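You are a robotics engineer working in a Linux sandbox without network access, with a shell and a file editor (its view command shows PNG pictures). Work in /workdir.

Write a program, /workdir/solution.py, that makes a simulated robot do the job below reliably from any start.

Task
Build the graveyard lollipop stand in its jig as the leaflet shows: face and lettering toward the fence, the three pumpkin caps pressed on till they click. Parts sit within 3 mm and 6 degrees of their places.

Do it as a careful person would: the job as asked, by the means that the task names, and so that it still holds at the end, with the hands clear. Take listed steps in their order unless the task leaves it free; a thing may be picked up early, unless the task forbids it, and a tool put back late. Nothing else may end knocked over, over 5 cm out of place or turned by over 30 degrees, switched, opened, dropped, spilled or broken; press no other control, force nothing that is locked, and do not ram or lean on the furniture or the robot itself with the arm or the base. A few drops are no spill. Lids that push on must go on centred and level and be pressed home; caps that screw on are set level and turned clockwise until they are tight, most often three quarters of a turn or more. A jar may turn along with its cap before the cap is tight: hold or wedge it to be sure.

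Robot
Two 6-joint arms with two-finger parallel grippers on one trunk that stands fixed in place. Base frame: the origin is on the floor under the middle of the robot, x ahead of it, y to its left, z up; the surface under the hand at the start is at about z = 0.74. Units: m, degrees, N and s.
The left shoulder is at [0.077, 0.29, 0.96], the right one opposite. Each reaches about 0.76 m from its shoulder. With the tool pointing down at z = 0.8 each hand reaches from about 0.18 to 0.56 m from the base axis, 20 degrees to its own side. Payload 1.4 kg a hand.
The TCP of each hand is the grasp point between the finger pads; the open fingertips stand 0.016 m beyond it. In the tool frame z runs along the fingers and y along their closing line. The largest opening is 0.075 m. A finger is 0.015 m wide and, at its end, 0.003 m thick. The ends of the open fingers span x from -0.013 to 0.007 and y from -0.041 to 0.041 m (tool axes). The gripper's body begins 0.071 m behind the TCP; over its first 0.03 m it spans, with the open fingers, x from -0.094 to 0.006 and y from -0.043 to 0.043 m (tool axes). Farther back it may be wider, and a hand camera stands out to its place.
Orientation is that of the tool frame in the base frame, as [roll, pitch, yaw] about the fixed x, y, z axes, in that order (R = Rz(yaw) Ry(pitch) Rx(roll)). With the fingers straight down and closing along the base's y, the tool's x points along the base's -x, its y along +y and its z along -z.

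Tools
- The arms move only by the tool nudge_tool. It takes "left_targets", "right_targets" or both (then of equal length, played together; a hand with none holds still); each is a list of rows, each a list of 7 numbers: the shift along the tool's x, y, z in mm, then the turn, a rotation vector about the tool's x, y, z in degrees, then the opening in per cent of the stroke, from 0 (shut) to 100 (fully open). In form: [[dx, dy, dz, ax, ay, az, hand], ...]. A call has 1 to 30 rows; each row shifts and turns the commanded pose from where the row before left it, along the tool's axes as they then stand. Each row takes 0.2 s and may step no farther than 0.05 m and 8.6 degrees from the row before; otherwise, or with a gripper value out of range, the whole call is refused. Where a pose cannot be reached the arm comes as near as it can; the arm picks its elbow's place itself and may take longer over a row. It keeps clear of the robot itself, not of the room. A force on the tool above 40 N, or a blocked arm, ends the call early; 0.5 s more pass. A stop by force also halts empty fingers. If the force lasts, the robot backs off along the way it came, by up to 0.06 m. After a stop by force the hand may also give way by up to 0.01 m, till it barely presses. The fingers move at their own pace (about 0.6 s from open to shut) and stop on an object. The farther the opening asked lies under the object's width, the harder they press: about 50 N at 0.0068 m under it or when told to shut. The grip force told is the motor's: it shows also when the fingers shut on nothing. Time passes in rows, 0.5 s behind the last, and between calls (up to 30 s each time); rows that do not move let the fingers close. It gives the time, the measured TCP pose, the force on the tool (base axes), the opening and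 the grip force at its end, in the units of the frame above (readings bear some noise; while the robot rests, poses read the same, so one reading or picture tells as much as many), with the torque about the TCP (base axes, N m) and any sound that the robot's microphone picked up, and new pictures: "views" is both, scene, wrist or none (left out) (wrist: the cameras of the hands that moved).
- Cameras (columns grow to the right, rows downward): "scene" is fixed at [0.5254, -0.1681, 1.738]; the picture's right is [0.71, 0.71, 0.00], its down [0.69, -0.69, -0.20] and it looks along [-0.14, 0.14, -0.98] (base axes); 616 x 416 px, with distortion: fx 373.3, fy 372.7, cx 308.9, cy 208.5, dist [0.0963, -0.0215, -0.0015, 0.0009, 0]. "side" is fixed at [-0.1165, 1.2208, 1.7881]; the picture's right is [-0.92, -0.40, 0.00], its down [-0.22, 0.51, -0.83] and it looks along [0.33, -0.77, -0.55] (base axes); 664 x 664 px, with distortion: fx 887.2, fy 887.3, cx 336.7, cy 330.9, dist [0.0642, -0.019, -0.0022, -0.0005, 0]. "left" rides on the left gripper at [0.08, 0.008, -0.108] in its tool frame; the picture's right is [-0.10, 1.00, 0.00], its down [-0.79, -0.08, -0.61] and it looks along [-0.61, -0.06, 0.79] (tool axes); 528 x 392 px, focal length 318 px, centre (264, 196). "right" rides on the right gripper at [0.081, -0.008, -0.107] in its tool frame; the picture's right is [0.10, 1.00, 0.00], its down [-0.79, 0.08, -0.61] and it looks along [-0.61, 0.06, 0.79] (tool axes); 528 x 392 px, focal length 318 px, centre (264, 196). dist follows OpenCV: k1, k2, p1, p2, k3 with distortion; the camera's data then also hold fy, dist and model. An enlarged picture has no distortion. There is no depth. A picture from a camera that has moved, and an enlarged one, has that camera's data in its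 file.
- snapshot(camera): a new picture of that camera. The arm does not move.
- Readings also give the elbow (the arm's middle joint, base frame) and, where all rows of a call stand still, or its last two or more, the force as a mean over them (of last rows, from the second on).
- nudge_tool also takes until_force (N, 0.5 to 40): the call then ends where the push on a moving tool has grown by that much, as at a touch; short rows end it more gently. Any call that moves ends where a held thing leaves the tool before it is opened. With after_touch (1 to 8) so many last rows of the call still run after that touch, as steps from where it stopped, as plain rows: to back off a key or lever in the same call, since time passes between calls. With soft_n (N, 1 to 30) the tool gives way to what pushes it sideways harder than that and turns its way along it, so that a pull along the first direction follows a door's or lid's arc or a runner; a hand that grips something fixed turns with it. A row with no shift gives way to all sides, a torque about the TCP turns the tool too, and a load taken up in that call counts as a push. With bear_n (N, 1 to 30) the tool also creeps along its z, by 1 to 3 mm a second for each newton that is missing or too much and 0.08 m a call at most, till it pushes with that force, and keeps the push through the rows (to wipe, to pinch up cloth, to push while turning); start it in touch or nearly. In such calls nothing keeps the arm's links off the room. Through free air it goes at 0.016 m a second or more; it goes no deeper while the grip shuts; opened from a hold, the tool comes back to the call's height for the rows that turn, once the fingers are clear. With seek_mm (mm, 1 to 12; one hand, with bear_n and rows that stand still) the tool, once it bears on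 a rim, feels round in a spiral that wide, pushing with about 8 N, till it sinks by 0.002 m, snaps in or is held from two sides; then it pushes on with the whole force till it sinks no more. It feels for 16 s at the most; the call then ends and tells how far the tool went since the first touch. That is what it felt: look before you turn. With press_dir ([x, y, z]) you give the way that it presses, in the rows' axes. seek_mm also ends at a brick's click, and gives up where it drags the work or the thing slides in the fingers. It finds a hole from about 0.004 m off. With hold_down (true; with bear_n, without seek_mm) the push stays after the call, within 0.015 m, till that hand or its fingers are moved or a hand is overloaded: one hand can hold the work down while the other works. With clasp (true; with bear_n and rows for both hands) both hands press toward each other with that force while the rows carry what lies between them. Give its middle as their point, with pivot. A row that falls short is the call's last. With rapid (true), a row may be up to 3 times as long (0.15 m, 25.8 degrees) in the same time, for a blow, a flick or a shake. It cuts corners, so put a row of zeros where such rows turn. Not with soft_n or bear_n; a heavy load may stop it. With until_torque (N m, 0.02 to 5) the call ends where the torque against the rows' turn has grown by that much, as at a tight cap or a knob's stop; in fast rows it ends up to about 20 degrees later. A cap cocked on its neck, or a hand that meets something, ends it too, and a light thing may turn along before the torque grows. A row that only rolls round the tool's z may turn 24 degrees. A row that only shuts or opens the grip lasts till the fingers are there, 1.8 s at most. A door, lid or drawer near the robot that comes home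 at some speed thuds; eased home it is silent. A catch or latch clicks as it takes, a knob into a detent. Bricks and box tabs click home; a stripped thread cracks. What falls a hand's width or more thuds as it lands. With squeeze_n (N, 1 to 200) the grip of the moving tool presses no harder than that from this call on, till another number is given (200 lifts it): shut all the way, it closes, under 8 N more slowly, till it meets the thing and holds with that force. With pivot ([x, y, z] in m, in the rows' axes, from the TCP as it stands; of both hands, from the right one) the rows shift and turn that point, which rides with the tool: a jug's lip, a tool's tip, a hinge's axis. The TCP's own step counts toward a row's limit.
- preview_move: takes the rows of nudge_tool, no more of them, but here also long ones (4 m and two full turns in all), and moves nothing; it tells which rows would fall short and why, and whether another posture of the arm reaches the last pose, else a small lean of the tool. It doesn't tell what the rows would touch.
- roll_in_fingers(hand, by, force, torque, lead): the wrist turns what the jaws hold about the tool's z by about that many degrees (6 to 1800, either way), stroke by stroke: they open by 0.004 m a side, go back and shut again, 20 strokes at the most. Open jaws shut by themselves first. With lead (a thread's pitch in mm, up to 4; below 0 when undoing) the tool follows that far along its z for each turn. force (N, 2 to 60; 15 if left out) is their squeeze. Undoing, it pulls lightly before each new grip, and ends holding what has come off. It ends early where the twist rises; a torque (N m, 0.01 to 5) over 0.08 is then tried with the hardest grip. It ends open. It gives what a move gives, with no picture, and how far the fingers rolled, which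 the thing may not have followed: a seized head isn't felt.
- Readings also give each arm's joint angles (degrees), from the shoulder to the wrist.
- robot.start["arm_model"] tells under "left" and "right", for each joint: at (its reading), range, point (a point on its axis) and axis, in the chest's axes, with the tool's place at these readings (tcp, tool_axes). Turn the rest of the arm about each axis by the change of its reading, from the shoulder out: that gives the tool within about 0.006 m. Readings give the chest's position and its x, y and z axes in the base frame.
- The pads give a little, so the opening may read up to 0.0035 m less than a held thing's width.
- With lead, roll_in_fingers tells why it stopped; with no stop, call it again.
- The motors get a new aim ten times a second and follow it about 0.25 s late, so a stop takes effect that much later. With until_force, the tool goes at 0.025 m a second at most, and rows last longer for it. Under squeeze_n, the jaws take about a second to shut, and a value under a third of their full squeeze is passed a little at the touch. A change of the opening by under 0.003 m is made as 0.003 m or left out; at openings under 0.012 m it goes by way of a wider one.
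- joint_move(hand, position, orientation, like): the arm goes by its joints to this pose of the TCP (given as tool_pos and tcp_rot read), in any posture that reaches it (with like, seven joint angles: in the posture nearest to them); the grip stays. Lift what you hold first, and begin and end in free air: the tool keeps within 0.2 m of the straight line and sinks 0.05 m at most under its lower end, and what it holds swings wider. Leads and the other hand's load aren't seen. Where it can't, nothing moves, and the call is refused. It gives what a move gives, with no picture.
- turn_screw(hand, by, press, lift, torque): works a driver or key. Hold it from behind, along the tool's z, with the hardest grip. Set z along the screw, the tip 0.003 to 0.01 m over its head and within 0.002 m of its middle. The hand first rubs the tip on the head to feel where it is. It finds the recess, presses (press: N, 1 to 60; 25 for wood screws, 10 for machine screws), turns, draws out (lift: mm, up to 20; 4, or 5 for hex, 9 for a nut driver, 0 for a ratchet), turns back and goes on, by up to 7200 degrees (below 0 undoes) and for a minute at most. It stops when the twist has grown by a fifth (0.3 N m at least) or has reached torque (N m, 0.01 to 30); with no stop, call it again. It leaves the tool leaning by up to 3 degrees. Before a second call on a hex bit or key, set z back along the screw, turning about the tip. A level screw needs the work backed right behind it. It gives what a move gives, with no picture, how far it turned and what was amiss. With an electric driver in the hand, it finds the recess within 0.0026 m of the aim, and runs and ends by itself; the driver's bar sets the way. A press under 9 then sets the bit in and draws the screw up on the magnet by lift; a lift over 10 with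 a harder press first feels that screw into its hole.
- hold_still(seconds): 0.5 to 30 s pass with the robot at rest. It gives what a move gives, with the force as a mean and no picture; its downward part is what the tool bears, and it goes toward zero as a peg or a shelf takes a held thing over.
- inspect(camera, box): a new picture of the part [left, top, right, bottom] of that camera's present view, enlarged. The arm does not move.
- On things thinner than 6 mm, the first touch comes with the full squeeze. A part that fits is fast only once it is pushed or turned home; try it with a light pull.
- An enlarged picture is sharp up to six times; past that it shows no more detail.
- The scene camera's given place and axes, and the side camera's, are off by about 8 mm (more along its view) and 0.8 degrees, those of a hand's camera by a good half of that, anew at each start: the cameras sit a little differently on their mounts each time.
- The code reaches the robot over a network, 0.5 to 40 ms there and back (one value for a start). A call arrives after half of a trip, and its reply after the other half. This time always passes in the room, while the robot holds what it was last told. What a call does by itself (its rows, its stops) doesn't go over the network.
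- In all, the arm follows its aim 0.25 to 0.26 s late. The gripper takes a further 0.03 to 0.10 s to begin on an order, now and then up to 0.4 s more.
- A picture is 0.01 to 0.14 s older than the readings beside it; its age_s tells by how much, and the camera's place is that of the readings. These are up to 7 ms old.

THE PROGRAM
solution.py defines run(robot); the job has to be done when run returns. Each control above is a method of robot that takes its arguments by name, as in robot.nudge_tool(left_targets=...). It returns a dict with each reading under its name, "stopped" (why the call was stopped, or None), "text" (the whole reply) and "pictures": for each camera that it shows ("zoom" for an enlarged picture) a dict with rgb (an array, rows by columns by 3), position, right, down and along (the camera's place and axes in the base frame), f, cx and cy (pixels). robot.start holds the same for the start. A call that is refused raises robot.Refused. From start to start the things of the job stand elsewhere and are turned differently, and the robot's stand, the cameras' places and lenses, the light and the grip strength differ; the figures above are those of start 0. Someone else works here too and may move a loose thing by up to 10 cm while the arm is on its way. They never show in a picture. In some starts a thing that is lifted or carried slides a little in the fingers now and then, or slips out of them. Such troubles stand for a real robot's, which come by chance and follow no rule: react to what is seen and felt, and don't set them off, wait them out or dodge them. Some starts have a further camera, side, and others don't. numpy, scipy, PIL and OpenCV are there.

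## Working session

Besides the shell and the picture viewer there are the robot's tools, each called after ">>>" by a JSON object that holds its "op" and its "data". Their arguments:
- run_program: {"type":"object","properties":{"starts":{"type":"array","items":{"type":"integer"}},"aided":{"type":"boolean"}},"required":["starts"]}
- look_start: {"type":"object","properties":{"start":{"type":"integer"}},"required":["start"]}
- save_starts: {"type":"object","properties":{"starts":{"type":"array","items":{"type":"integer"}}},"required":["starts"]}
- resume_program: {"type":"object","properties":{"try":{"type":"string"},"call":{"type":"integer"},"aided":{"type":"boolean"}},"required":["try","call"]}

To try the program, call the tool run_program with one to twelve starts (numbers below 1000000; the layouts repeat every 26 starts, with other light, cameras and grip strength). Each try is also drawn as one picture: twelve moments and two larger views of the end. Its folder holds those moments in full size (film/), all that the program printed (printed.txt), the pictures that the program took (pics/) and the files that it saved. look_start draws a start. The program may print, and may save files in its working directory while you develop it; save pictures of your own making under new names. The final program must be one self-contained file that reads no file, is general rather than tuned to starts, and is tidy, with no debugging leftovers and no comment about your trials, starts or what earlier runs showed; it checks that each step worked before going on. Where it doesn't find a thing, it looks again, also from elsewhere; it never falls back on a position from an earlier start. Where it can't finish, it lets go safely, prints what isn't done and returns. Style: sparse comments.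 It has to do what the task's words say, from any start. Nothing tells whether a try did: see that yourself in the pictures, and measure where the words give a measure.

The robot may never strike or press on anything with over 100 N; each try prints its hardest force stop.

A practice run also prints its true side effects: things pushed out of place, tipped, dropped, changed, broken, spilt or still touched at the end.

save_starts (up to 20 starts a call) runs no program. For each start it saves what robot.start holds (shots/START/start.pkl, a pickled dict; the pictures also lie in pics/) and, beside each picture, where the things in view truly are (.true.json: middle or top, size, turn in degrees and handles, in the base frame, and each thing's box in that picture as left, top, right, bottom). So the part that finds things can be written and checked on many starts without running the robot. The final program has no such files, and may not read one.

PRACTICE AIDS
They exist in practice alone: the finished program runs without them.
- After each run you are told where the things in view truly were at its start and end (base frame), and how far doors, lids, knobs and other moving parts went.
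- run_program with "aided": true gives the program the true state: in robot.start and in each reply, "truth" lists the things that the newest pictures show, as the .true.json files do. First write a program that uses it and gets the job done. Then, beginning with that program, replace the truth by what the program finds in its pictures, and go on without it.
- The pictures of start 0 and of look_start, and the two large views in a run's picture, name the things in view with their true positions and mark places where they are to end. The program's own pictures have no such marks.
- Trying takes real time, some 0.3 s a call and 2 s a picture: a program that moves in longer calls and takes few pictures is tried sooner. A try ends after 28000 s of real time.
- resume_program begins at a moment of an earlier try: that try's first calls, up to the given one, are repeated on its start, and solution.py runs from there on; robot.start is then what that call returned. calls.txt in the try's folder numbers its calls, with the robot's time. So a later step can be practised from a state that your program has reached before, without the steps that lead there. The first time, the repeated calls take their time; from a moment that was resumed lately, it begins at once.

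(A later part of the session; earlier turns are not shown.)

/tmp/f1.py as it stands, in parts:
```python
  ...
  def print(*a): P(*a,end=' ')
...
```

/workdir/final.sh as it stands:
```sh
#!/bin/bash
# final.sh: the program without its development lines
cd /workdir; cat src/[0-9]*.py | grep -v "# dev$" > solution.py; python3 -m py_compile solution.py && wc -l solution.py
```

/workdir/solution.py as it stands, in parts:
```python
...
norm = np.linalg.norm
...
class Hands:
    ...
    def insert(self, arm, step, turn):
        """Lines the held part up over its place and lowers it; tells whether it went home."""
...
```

```bash
cd /workdir && sed -n 1305,1375p solution.py; grep -n "#" solution.py | grep -v "# ----" | cut -c1-150; grep -n "except" solution.py
```

```text
        tools[:, :3, 3] = point - (tools @ arm.lens @ frame(None, spot))[:, :3, 3]
        q = arm.inverse(tools)
        return q[arm.strain(q) < 0.6]


# ------------------------------------------------------------- calibration

def straightened(picture):
    square = np.array([[picture['f'], 0, picture['cx'] - 0.5], [0, picture['f'], picture['cy'] - 0.5], [0, 0, 1]])
    K = square.copy()
    K[1, 1] = picture.get('fy', picture['f'])
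    return dict(picture, rgb=cv2.undistort(picture['rgb'], K, np.array(picture.get('dist', np.zeros(5))), None, square))


def greenish(rgb):
    logs = np.log(cv2.GaussianBlur(rgb, (0, 0), 1.0) + 8.0)
    return (logs[..., 1] - logs[..., 0] > 0.03) & (logs[..., 1] - logs[..., 2] > 0.2)


def find_base(picture):
    """The base's pose in a scene picture and that camera's colour balance, or None."""
    pose = camera_pose(picture)
    count, labels, stats, _ = cv2.connectedComponentsWithStats(greenish(picture['rgb']).astype(np.uint8))
    best = None
    for k in 1 + np.argsort(-stats[1:, cv2.CC_STAT_AREA])[:6]:
        balance = BASE_RGB / np.maximum(np.median(picture['rgb'][labels == k], 0), 1)
        view = View(picture, Eye(Guess(pose), balance))
        X = view.ground(np.argwhere(labels == k)[:, ::-1] + 0.5, BASE_Z)
        middle, sides, turn = cv2.minAreaRect(X[:, :2].astype(np.float32))
        if not (0.09 < min(sides) < 0.2 and 0.15 < max(sides) < 0.32):
            continue
        turn = (turn + 90 * (sides[0] > sides[1]) + 90) % 180 - 90
        fit = Fit(SHAPES['base'], Guess(shift(*middle, BASE_Z) @ rz(turn), (15, 15, 10), (0.5, 0.5, 4)), [view])
        if fit.support > (best[0] if best else 0.55):
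            best = fit.support, shift(*fit.pose[:2, 3], BASE_Z) @ rz(heading(fit.pose)), balance
    return best and best[1:]


def next_vantage(rig, arm, first):
    """The view of the base that tells most about the unknowns."""
    q = rig.vantages(arm, rig.base.pose[:3, 3], (0.3, 0.38) if first else (0.2, 0.34), 3000, (-20, 50), 0.1)
    local = apply(inv(arm.forward(q) @ arm.lens), apply(rig.base.pose, SKINS['base']))
    framed = (np.abs(local[..., :2] / local[..., 2:]) < (0.75, 0.55)).all(-1).mean(1)
    q = q[framed > (0.9 if first else 0.75)][:300]
    q = q[rig.clearance(arm, q) > 0.015][:40]
    noise = np.array([1 * MM] * 3 + [0.2 * DEG] * 3)[:, None]
    gains = []
    for each in q:
        A = rig.sensitivity(arm, arm.as_read(each))[0] @ rig.root / noise
        gains.append(np.linalg.slogdet(np.eye(6) + A @ A.T)[1] - 1.0 * norm((each - arm.q) * LEVER))
    if not gains:
        raise Trouble('no view of the base')
    return q[np.argmax(gains)]


def calibrate(rig, arm, wanted=12):
    seen = 0
    for _ in range(2 * wanted):
        rig.move(arm, next_vantage(rig, arm, seen < 2))
        view = rig.look(arm)
        green = greenish(view.raw)
        if seen < 3 and green.mean() > 0.05:
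            arm.balance = BASE_RGB / np.median(view.raw[green], 0)
        root = view.eye.guess.root
        view.eye.guess.root = np.linalg.cholesky(root @ root.T + np.diag([4 * MM] * 3 + [1 * DEG] * 3) ** 2)
        view = View(view.picture, Eye(view.eye.guess, arm.balance, rig.hands()))
        if sight(view.eye, rig.base.shape, rig.base.pose, [view], least=0.7):
            rig.learn(arm, view.eye)
            seen += 1
            if seen == wanted:
                return
358:# Places on the base: x away from the fence, y to the left, mm from its middle.
407:# The finger on the tool's +y side, shut.
419:# Per material: log(r/g), log(b/g), their tolerances, and the range of log brightness.
844:# Unknowns of an arm: joint zeros, sag under load, shift and turn of its camera and of its mount, shift of its tool.
1028:    # Calibration
1077:    # Pictures
1107:    # Motion
1517:# Per kind: its most telling material, how high that sits on it (mm), and the ways in which it comes to rest.
1767:# From roomy to tight: how much wider than the part the fingers come, and the least gap to other things.
1787:# Per kind: pinches (middle, frame whose x is the closing line, width, cost) and the turns that leave it the same.
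1813:# Round parts may also be pinched askew: stretch of the axis, width, cost, and whether the part then swings into line.
1903:        # Yaw, tilt and roll; then, in mm, the spot on the axis, where it lies between the pads, and the play.
1913:            # The fingers shove the part along the bench, and so toward the edge of their pads, before they hold it.
2166:    # Seeing
2286:    # Taking and letting go
2334:            # Skew fingers tip the part, so they must have it before it can fall.
2408:    # Inserting
2642:    # Bringing parts within easy reach
2684:    # Building
2704:            # A lollipop may rest against a face of its square hole; toward a corner it leans too far.
1140:        except self.robot.Refused as refusal:
2637:            except MISHAPS as trouble:
2911:    except MISHAPS as trouble:
```

```bash
cd /workdir && sed -i 's/    count, labels, stats, _ = cv2.connectedComponentsWithStats(greenish/    _, labels, stats, _ = cv2.connectedComponentsWithStats(greenish/' src/55_calibrate.py && cp -r src dev/src_052 && ./final.sh && cp solution.py dev/final_052.py && tail -150 solution.py | head -75
```

```text
2914 solution.py
        """Puts the held part in, passing it between the hands as far as needed; or sets it down for a new grip."""
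        for _ in range(8):
            planner = Planner(self.rig, step.part, step)
            cost, turn = planner.direct(arm)
            way = planner.onward(arm.hold(), cost)
            if (way[0] if way else cost) > (5.2 if self.may_relay(step) else 50):
                break
            if way:
                arm = self.hand_over(*way[1:])
            elif self.insert(arm, step, turn):
                self.release(arm, step)
                return True
        step.relays += 1
        self.set_down(arm, planner)
        return False

    def build(self, step):
        """One go at a step; tells whether its part now sits in place."""
        if not self.holder():
            self.refresh()
            if not step.part:
                self.choose(step)
            if step.part.lost:
                self.seek(step.part)
            views = self.examine(step.part, self.near_place(step))
            if self.sits(step):
                return True
            distance, turned = self.offset(step)
            if distance < step.rise + HOVER and turned < 15:
                self.reseat(step, views)
                if not self.holder():
                    return self.check(step)
            else:
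                self.fetch(step, views)
        if self.holder().held is not step.part:
            raise Trouble('a hand is not free')
        return self.place(self.holder(), step) and self.check(step)

    def review(self):
        """Looks over the finished parts that carry no others and notes which of them no longer sit in place."""
        done = [step for step in self.steps if step.done]
        rig, steps = self.rig, [step for step in done if not any(step in later.on for later in done)]
        X = np.vstack([skin_of(step.part)[::3] for step in steps])
        views, rays = {}, []
        for arm in rig.arms:
            self.watch(arm, X, (0.27, 0.34), rays, [step.part for step in steps], 50)
            rays.append((arm.pose @ arm.lens)[:3, 3] - X.mean(0))
        for arm in rig.arms:
            views[arm] = self.base_views(arm, X)[0]
        for step in steps:
            part = step.part
            close = [rig.enlarge(arm.hand, view, surround(part, 0.008)) or view for arm, view in views.items()]
            step.doubted = not (self.fit(part, self.seated(part), close) and self.sits(step))
        return True

    def confirm(self, step):
        self.examine(step.part, True)
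        return self.sits(step)

    def mend(self, rounds):
        """Looks the finished parts over and sets right those that have shifted, for so many rounds at most."""
        for _ in range(rounds):
            for step in self.steps:
                if step.kind in STICK_HOLES:
                    step.reseats = 0
            if any(step.done for step in self.steps) and not self.holder():
                self.attempt(3, self.review)
            doubted = [step for step in self.steps if step.doubted]
            for step in doubted:
                step.reseats, step.doubted = min(step.reseats, 2), False
                step.done = self.attempt(1, self.confirm, step)
            shifted = [step for step in doubted if not step.done]
            for step in shifted:
                step.done = self.attempt(8, self.build, step)
                self.empty_hands()
```

>>> {"op": "run_program", "data": {"starts": [520,521,522,525,529,539]}}

```text
start 520: the program ran to its end; ended at 3129 s after 2197 calls; force stops 0; side effects: none; picture: runs/052_start520/film.png
truly, at the start (base frame, m): pegged tree half middle [0.513, -0.289, 0.816], turned -101.0 degrees; forked tree half middle [0.579, -0.302, 0.817], turned -101.0 degrees; round gravestone middle [0.368, -0.301, 0.782], turned -101.0 degrees; cross gravestone middle [0.436, -0.315, 0.788], turned -101.0 degrees; pointed gravestone middle [0.383, -0.223, 0.786], turned -101.0 degrees; plywood ghost middle [0.452, -0.236, 0.796], turned -101.0 degrees; fence post middle [0.65, 0.058, 0.768], turned 169.0 degrees; fence post middle [0.199, 0.049, 0.768], turned -145.0 degrees; fence post middle [0.6, 0.112, 0.768], turned 70.0 degrees; fence rail middle [0.33, -0.042, 0.756], turned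 -118.0 degrees; yellow ball lollipop middle [0.2, 0.219, 0.748], turned -161.0 degrees; purple ball lollipop middle [0.625, -0.036, 0.748], turned 20.0 degrees; red ball lollipop middle [0.361, 0.11, 0.748], turned -96.0 degrees; pumpkin cap middle [0.404, 0.293, 0.771], turned -95.0 degrees; pumpkin cap middle [0.468, 0.288, 0.771], turned -95.0 degrees; pumpkin cap middle [0.533, 0.282, 0.771], turned -95.0 degrees
truly, at the end (base frame, m): pegged tree half middle [0.521, -0.125, 0.824], turned -90.0 degrees; forked tree half middle [0.522, -0.125, 0.839], turned 0.0 degrees; round gravestone middle [0.499, 0.063, 0.79], turned -90.0 degrees; cross gravestone middle [0.499, 0.005, 0.796], turned -90.0 degrees; pointed gravestone middle [0.499, -0.053, 0.794], turned -90.0 degrees; plywood ghost middle [0.551, -0.053, 0.804], turned -90.0 degrees; fence post middle [0.449, -0.035, 0.781], turned -177.0 degrees; fence post middle [0.449, -0.14, 0.781], turned -27.0 degrees; fence post middle [0.448, 0.07, 0.781], turned 144.0 degrees; fence rail middle [0.449, -0.035, 0.794], turned -90.0 degrees; yellow ball lollipop middle [0.553, 0.076, 0.799], turned -151.0 degrees; purple ball lollipop middle [0.549, 0.04, 0.8], turned 76.0 degrees; red ball lollipop middle [0.553, 0.002, 0.799], turned 75.0 degrees; pumpkin cap middle [0.449, -0.14, 0.811], turned 143.0 degrees; pumpkin cap middle [0.449, -0.035, 0.811], turned -79.0 degrees; pumpkin cap middle [0.448, 0.07, 0.811], turned 83.0 degrees
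The stand is built.

start 521: the program ran to its end; ended at 2919 s after 2076 calls; force stops 0; side effects: none; picture: runs/052_start521/film.png
truly, at the start (base frame, m): pegged tree half middle [0.452, -0.39, 0.816], turned -86.0 degrees; forked tree half middle [0.52, -0.386, 0.817], turned -86.0 degrees; round gravestone middle [0.315, -0.439, 0.782], turned -86.0 degrees; cross gravestone middle [0.384, -0.434, 0.788], turned -86.0 degrees; pointed gravestone middle [0.31, -0.359, 0.786], turned -86.0 degrees; plywood ghost middle [0.38, -0.354, 0.796], turned -86.0 degrees; fence post middle [0.269, -0.121, 0.768], turned -66.0 degrees; fence post middle [0.603, -0.067, 0.768], turned -179.0 degrees; fence post middle [0.624, -0.156, 0.768], turned 122.0 degrees; fence rail middle [0.349, -0.166, 0.756], turned -76.0 degrees; yellow ball lollipop middle [0.613, 0.104, 0.748], turned -101.0 degrees; purple ball lollipop middle [0.25, 0.194, 0.748], turned 70.0 degrees; red ball lollipop middle [0.337, 0.003, 0.748], turned 98.0 degrees; pumpkin cap middle [0.379, 0.174, 0.771], turned -90.0 degrees; pumpkin cap middle [0.444, 0.174, 0.771], turned -90.0 degrees; pumpkin cap middle [0.509, 0.174, 0.771], turned -90.0 degrees
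truly, at the end (base frame, m): pegged tree half middle [0.522, -0.224, 0.824], turned 90.0 degrees; forked tree half middle [0.522, -0.225, 0.839], turned 0.0 degrees; round gravestone middle [0.499, -0.036, 0.79], turned -90.0 degrees; cross gravestone middle [0.5, -0.094, 0.796], turned -91.0 degrees; pointed gravestone middle [0.5, -0.152, 0.794], turned -91.0 degrees; plywood ghost middle [0.552, -0.152, 0.804], turned -90.0 degrees; fence post middle [0.45, -0.134, 0.781], turned -65.0 degrees; fence post middle [0.45, -0.239, 0.781], turned 101.0 degrees; fence post middle [0.449, -0.029, 0.781], turned 85.0 degrees; fence rail middle [0.449, -0.134, 0.794], turned -90.0 degrees; yellow ball lollipop middle [0.554, -0.022, 0.799], turned 104.0 degrees; purple ball lollipop middle [0.554, -0.06, 0.799], turned 75.0 degrees; red ball lollipop middle [0.552, -0.097, 0.8], turned 78.0 degrees; pumpkin cap middle [0.45, -0.239, 0.811], turned -5.0 degrees; pumpkin cap middle [0.45, -0.134, 0.811], turned 126.0 degrees; pumpkin cap middle [0.449, -0.029, 0.811], turned 95.0 degrees
The stand is built.

start 522: the program ran to its end; ended at 3365 s after 2379 calls; force stops 0; side effects: none; picture: runs/052_start522/film.png
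truly, at the start (base frame, m): pegged tree half middle [0.565, -0.381, 0.816], turned -93.0 degrees; forked tree half middle [0.633, -0.384, 0.817], turned -93.0 degrees; round gravestone middle [0.423, -0.414, 0.782], turned -93.0 degrees; cross gravestone middle [0.493, -0.417, 0.788], turned -93.0 degrees; pointed gravestone middle [0.427, -0.334, 0.786], turned -93.0 degrees; plywood ghost middle [0.497, -0.338, 0.796], turned -93.0 degrees; fence post middle [0.638, 0.163, 0.768], turned -25.0 degrees; fence post middle [0.727, 0.242, 0.768], turned 159.0 degrees; fence post middle [0.681, 0.228, 0.768], turned 67.0 degrees; fence rail middle [0.428, -0.106, 0.756], turned -94.0 degrees; yellow ball lollipop middle [0.684, 0.075, 0.748], turned -36.0 degrees; purple ball lollipop middle [0.315, 0.151, 0.748], turned -125.0 degrees; red ball lollipop middle [0.369, -0.221, 0.748], turned -178.0 degrees; pumpkin cap middle [0.429, 0.224, 0.771], turned -90.0 degrees; pumpkin cap middle [0.494, 0.224, 0.771], turned -90.0 degrees; pumpkin cap middle [0.559, 0.224, 0.771], turned -90.0 degrees
truly, at the end (base frame, m): pegged tree half middle [0.571, -0.175, 0.824], turned 90.0 degrees; forked tree half middle [0.571, -0.175, 0.839], turned 0.0 degrees; round gravestone middle [0.549, 0.013, 0.79], turned -91.0 degrees; cross gravestone middle [0.549, -0.045, 0.796], turned -89.0 degrees; pointed gravestone middle [0.549, -0.103, 0.794], turned -90.0 degrees; plywood ghost middle [0.6, -0.103, 0.804], turned -90.0 degrees; fence post middle [0.499, -0.19, 0.781], turned -67.0 degrees; fence post middle [0.499, 0.02, 0.781], turned 129.0 degrees; fence post middle [0.499, -0.085, 0.781], turned 33.0 degrees; fence rail middle [0.498, -0.085, 0.794], turned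 -90.0 degrees; yellow ball lollipop middle [0.598, 0.026, 0.799], turned -74.0 degrees; purple ball lollipop middle [0.601, -0.011, 0.799], turned -103.0 degrees; red ball lollipop middle [0.6, -0.051, 0.8], turned 76.0 degrees; pumpkin cap middle [0.499, -0.19, 0.811], turned -69.0 degrees; pumpkin cap middle [0.499, -0.085, 0.811], turned 128.0 degrees; pumpkin cap middle [0.499, 0.02, 0.811], turned -108.0 degrees
The stand is built.

start 525: the program ran to its end; ended at 3855 s after 2728 calls; force stops 0; side effects: none; picture: runs/052_start525/film.png
truly, at the start (base frame, m): pegged tree half middle [0.558, -0.301, 0.816], turned -84.0 degrees; forked tree half middle [0.625, -0.294, 0.817], turned -84.0 degrees; round gravestone middle [0.422, -0.356, 0.782], turned -84.0 degrees; cross gravestone middle [0.492, -0.348, 0.788], turned -84.0 degrees; pointed gravestone middle [0.414, -0.276, 0.786], turned -84.0 degrees; plywood ghost middle [0.484, -0.269, 0.796], turned -84.0 degrees; fence post middle [0.359, 0.128, 0.768], turned 43.0 degrees; fence post middle [0.627, 0.232, 0.768], turned -83.0 degrees; fence post middle [0.433, 0.118, 0.768], turned 118.0 degrees; fence rail middle [0.435, -0.046, 0.756], turned -86.0 degrees; yellow ball lollipop middle [0.34, 0.069, 0.748], turned -101.0 degrees; purple ball lollipop middle [0.701, 0.196, 0.748], turned 148.0 degrees; red ball lollipop middle [0.323, -0.127, 0.748], turned 114.0 degrees; pumpkin cap middle [0.429, 0.274, 0.771], turned -90.0 degrees; pumpkin cap middle [0.494, 0.274, 0.771], turned -90.0 degrees; pumpkin cap middle [0.559, 0.274, 0.771], turned -90.0 degrees
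truly, at the end (base frame, m): pegged tree half middle [0.571, -0.125, 0.824], turned 92.0 degrees; forked tree half middle [0.572, -0.126, 0.839], turned 1.0 degrees; round gravestone middle [0.549, 0.063, 0.79], turned -91.0 degrees; cross gravestone middle [0.549, 0.005, 0.796], turned -90.0 degrees; pointed gravestone middle [0.549, -0.053, 0.794], turned -91.0 degrees; plywood ghost middle [0.602, -0.053, 0.804], turned -90.0 degrees; fence post middle [0.499, -0.14, 0.781], turned -32.0 degrees; fence post middle [0.499, 0.07, 0.781], turned -111.0 degrees; fence post middle [0.499, -0.035, 0.781], turned 74.0 degrees; fence rail middle [0.499, -0.035, 0.794], turned -90.0 degrees; yellow ball lollipop middle [0.602, 0.076, 0.799], turned 79.0 degrees; purple ball lollipop middle [0.602, 0.042, 0.799], turned 76.0 degrees; red ball lollipop middle [0.602, -0.002, 0.799], turned 15.0 degrees; pumpkin cap middle [0.499, -0.035, 0.811], turned -97.0 degrees; pumpkin cap middle [0.499, -0.14, 0.811], turned 157.0 degrees; pumpkin cap middle [0.499, 0.07, 0.811], turned 98.0 degrees
out of reach
no proper hold of the red
The stand is built.

start 529: the program ran to its end; ended at 3625 s after 2498 calls; force stops 0; side effects: none; picture: runs/052_start529/film.png
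truly, at the start (base frame, m): pegged tree half middle [0.508, -0.368, 0.816], turned -88.0 degrees; forked tree half middle [0.576, -0.366, 0.817], turned -88.0 degrees; round gravestone middle [0.369, -0.412, 0.782], turned -88.0 degrees; cross gravestone middle [0.439, -0.41, 0.788], turned -88.0 degrees; pointed gravestone middle [0.367, -0.332, 0.786], turned -88.0 degrees; plywood ghost middle [0.437, -0.33, 0.796], turned -88.0 degrees; fence post middle [0.264, 0.047, 0.768], turned -11.0 degrees; fence post middle [0.594, 0.247, 0.768], turned -12.0 degrees; fence post middle [0.575, 0.122, 0.768], turned -174.0 degrees; fence rail middle [0.385, -0.074, 0.756], turned -91.0 degrees; yellow ball lollipop middle [0.491, 0.149, 0.748], turned 12.0 degrees; purple ball lollipop middle [0.607, 0.002, 0.748], turned 175.0 degrees; red ball lollipop middle [0.283, -0.081, 0.748], turned -73.0 degrees; pumpkin cap middle [0.302, 0.217, 0.771], turned -80.0 degrees; pumpkin cap middle [0.366, 0.228, 0.771], turned -80.0 degrees; pumpkin cap middle [0.43, 0.239, 0.771], turned -80.0 degrees
truly, at the end (base frame, m): pegged tree half middle [0.522, -0.175, 0.824], turned 91.0 degrees; forked tree half middle [0.522, -0.175, 0.839], turned -179.0 degrees; round gravestone middle [0.499, 0.014, 0.79], turned -89.0 degrees; cross gravestone middle [0.499, -0.044, 0.796], turned -90.0 degrees; pointed gravestone middle [0.499, -0.103, 0.794], turned -90.0 degrees; plywood ghost middle [0.552, -0.102, 0.804], turned -90.0 degrees; fence post middle [0.45, -0.19, 0.781], turned -142.0 degrees; fence post middle [0.45, -0.085, 0.781], turned -120.0 degrees; fence post middle [0.449, 0.021, 0.781], turned 169.0 degrees; fence rail middle [0.45, -0.084, 0.794], turned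 -90.0 degrees; yellow ball lollipop middle [0.551, 0.03, 0.799], turned -26.0 degrees; purple ball lollipop middle [0.552, -0.011, 0.799], turned -15.0 degrees; red ball lollipop middle [0.552, -0.051, 0.799], turned 175.0 degrees; pumpkin cap middle [0.45, -0.19, 0.811], turned -113.0 degrees; pumpkin cap middle [0.449, 0.021, 0.811], turned 71.0 degrees; pumpkin cap middle [0.45, -0.085, 0.811], turned -141.0 degrees
The stand is built.

start 539: the program ran to its end; ended at 6523 s after 4773 calls; force stops 0; side effects: none; picture: runs/052_start539/film.png
truly, at the start (base frame, m): pegged tree half middle [0.543, -0.321, 0.816], turned -104.0 degrees; forked tree half middle [0.609, -0.338, 0.817], turned -104.0 degrees; round gravestone middle [0.397, -0.326, 0.782], turned -104.0 degrees; cross gravestone middle [0.465, -0.343, 0.788], turned -104.0 degrees; pointed gravestone middle [0.417, -0.248, 0.786], turned -104.0 degrees; plywood ghost middle [0.485, -0.265, 0.796], turned -104.0 degrees; fence post middle [0.349, -0.003, 0.768], turned 9.0 degrees; fence post middle [0.454, 0.083, 0.768], turned -81.0 degrees; fence post middle [0.389, 0.058, 0.768], turned 13.0 degrees; fence rail middle [0.473, -0.065, 0.756], turned -84.0 degrees; yellow ball lollipop middle [0.761, 0.237, 0.748], turned -133.0 degrees; purple ball lollipop middle [0.699, 0.139, 0.748], turned 133.0 degrees; red ball lollipop middle [0.304, 0.096, 0.748], turned -172.0 degrees; pumpkin cap middle [0.479, 0.274, 0.771], turned -90.0 degrees; pumpkin cap middle [0.544, 0.274, 0.771], turned -90.0 degrees; pumpkin cap middle [0.609, 0.274, 0.771], turned -90.0 degrees
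truly, at the end (base frame, m): pegged tree half middle [0.622, -0.125, 0.824], turned -90.0 degrees; forked tree half middle [0.622, -0.124, 0.839], turned 0.0 degrees; round gravestone middle [0.599, 0.063, 0.79], turned -90.0 degrees; cross gravestone middle [0.599, 0.004, 0.796], turned -90.0 degrees; pointed gravestone middle [0.599, -0.053, 0.794], turned -90.0 degrees; plywood ghost middle [0.651, -0.053, 0.804], turned -90.0 degrees; fence post middle [0.55, -0.14, 0.781], turned -62.0 degrees; fence post middle [0.549, 0.07, 0.781], turned -34.0 degrees; fence post middle [0.549, -0.036, 0.781], turned 11.0 degrees; fence rail middle [0.549, -0.035, 0.794], turned -90.0 degrees; yellow ball lollipop middle [0.652, 0.078, 0.8], turned 80.0 degrees; purple ball lollipop middle [0.654, 0.039, 0.799], turned 79.0 degrees; red ball lollipop middle [0.649, 0.0, 0.799], turned 78.0 degrees; pumpkin cap middle [0.55, -0.14, 0.811], turned 22.0 degrees; pumpkin cap middle [0.549, -0.036, 0.811], turned -113.0 degrees; pumpkin cap middle [0.549, 0.07, 0.811], turned 112.0 degrees
out of reach
The stand is built.
```

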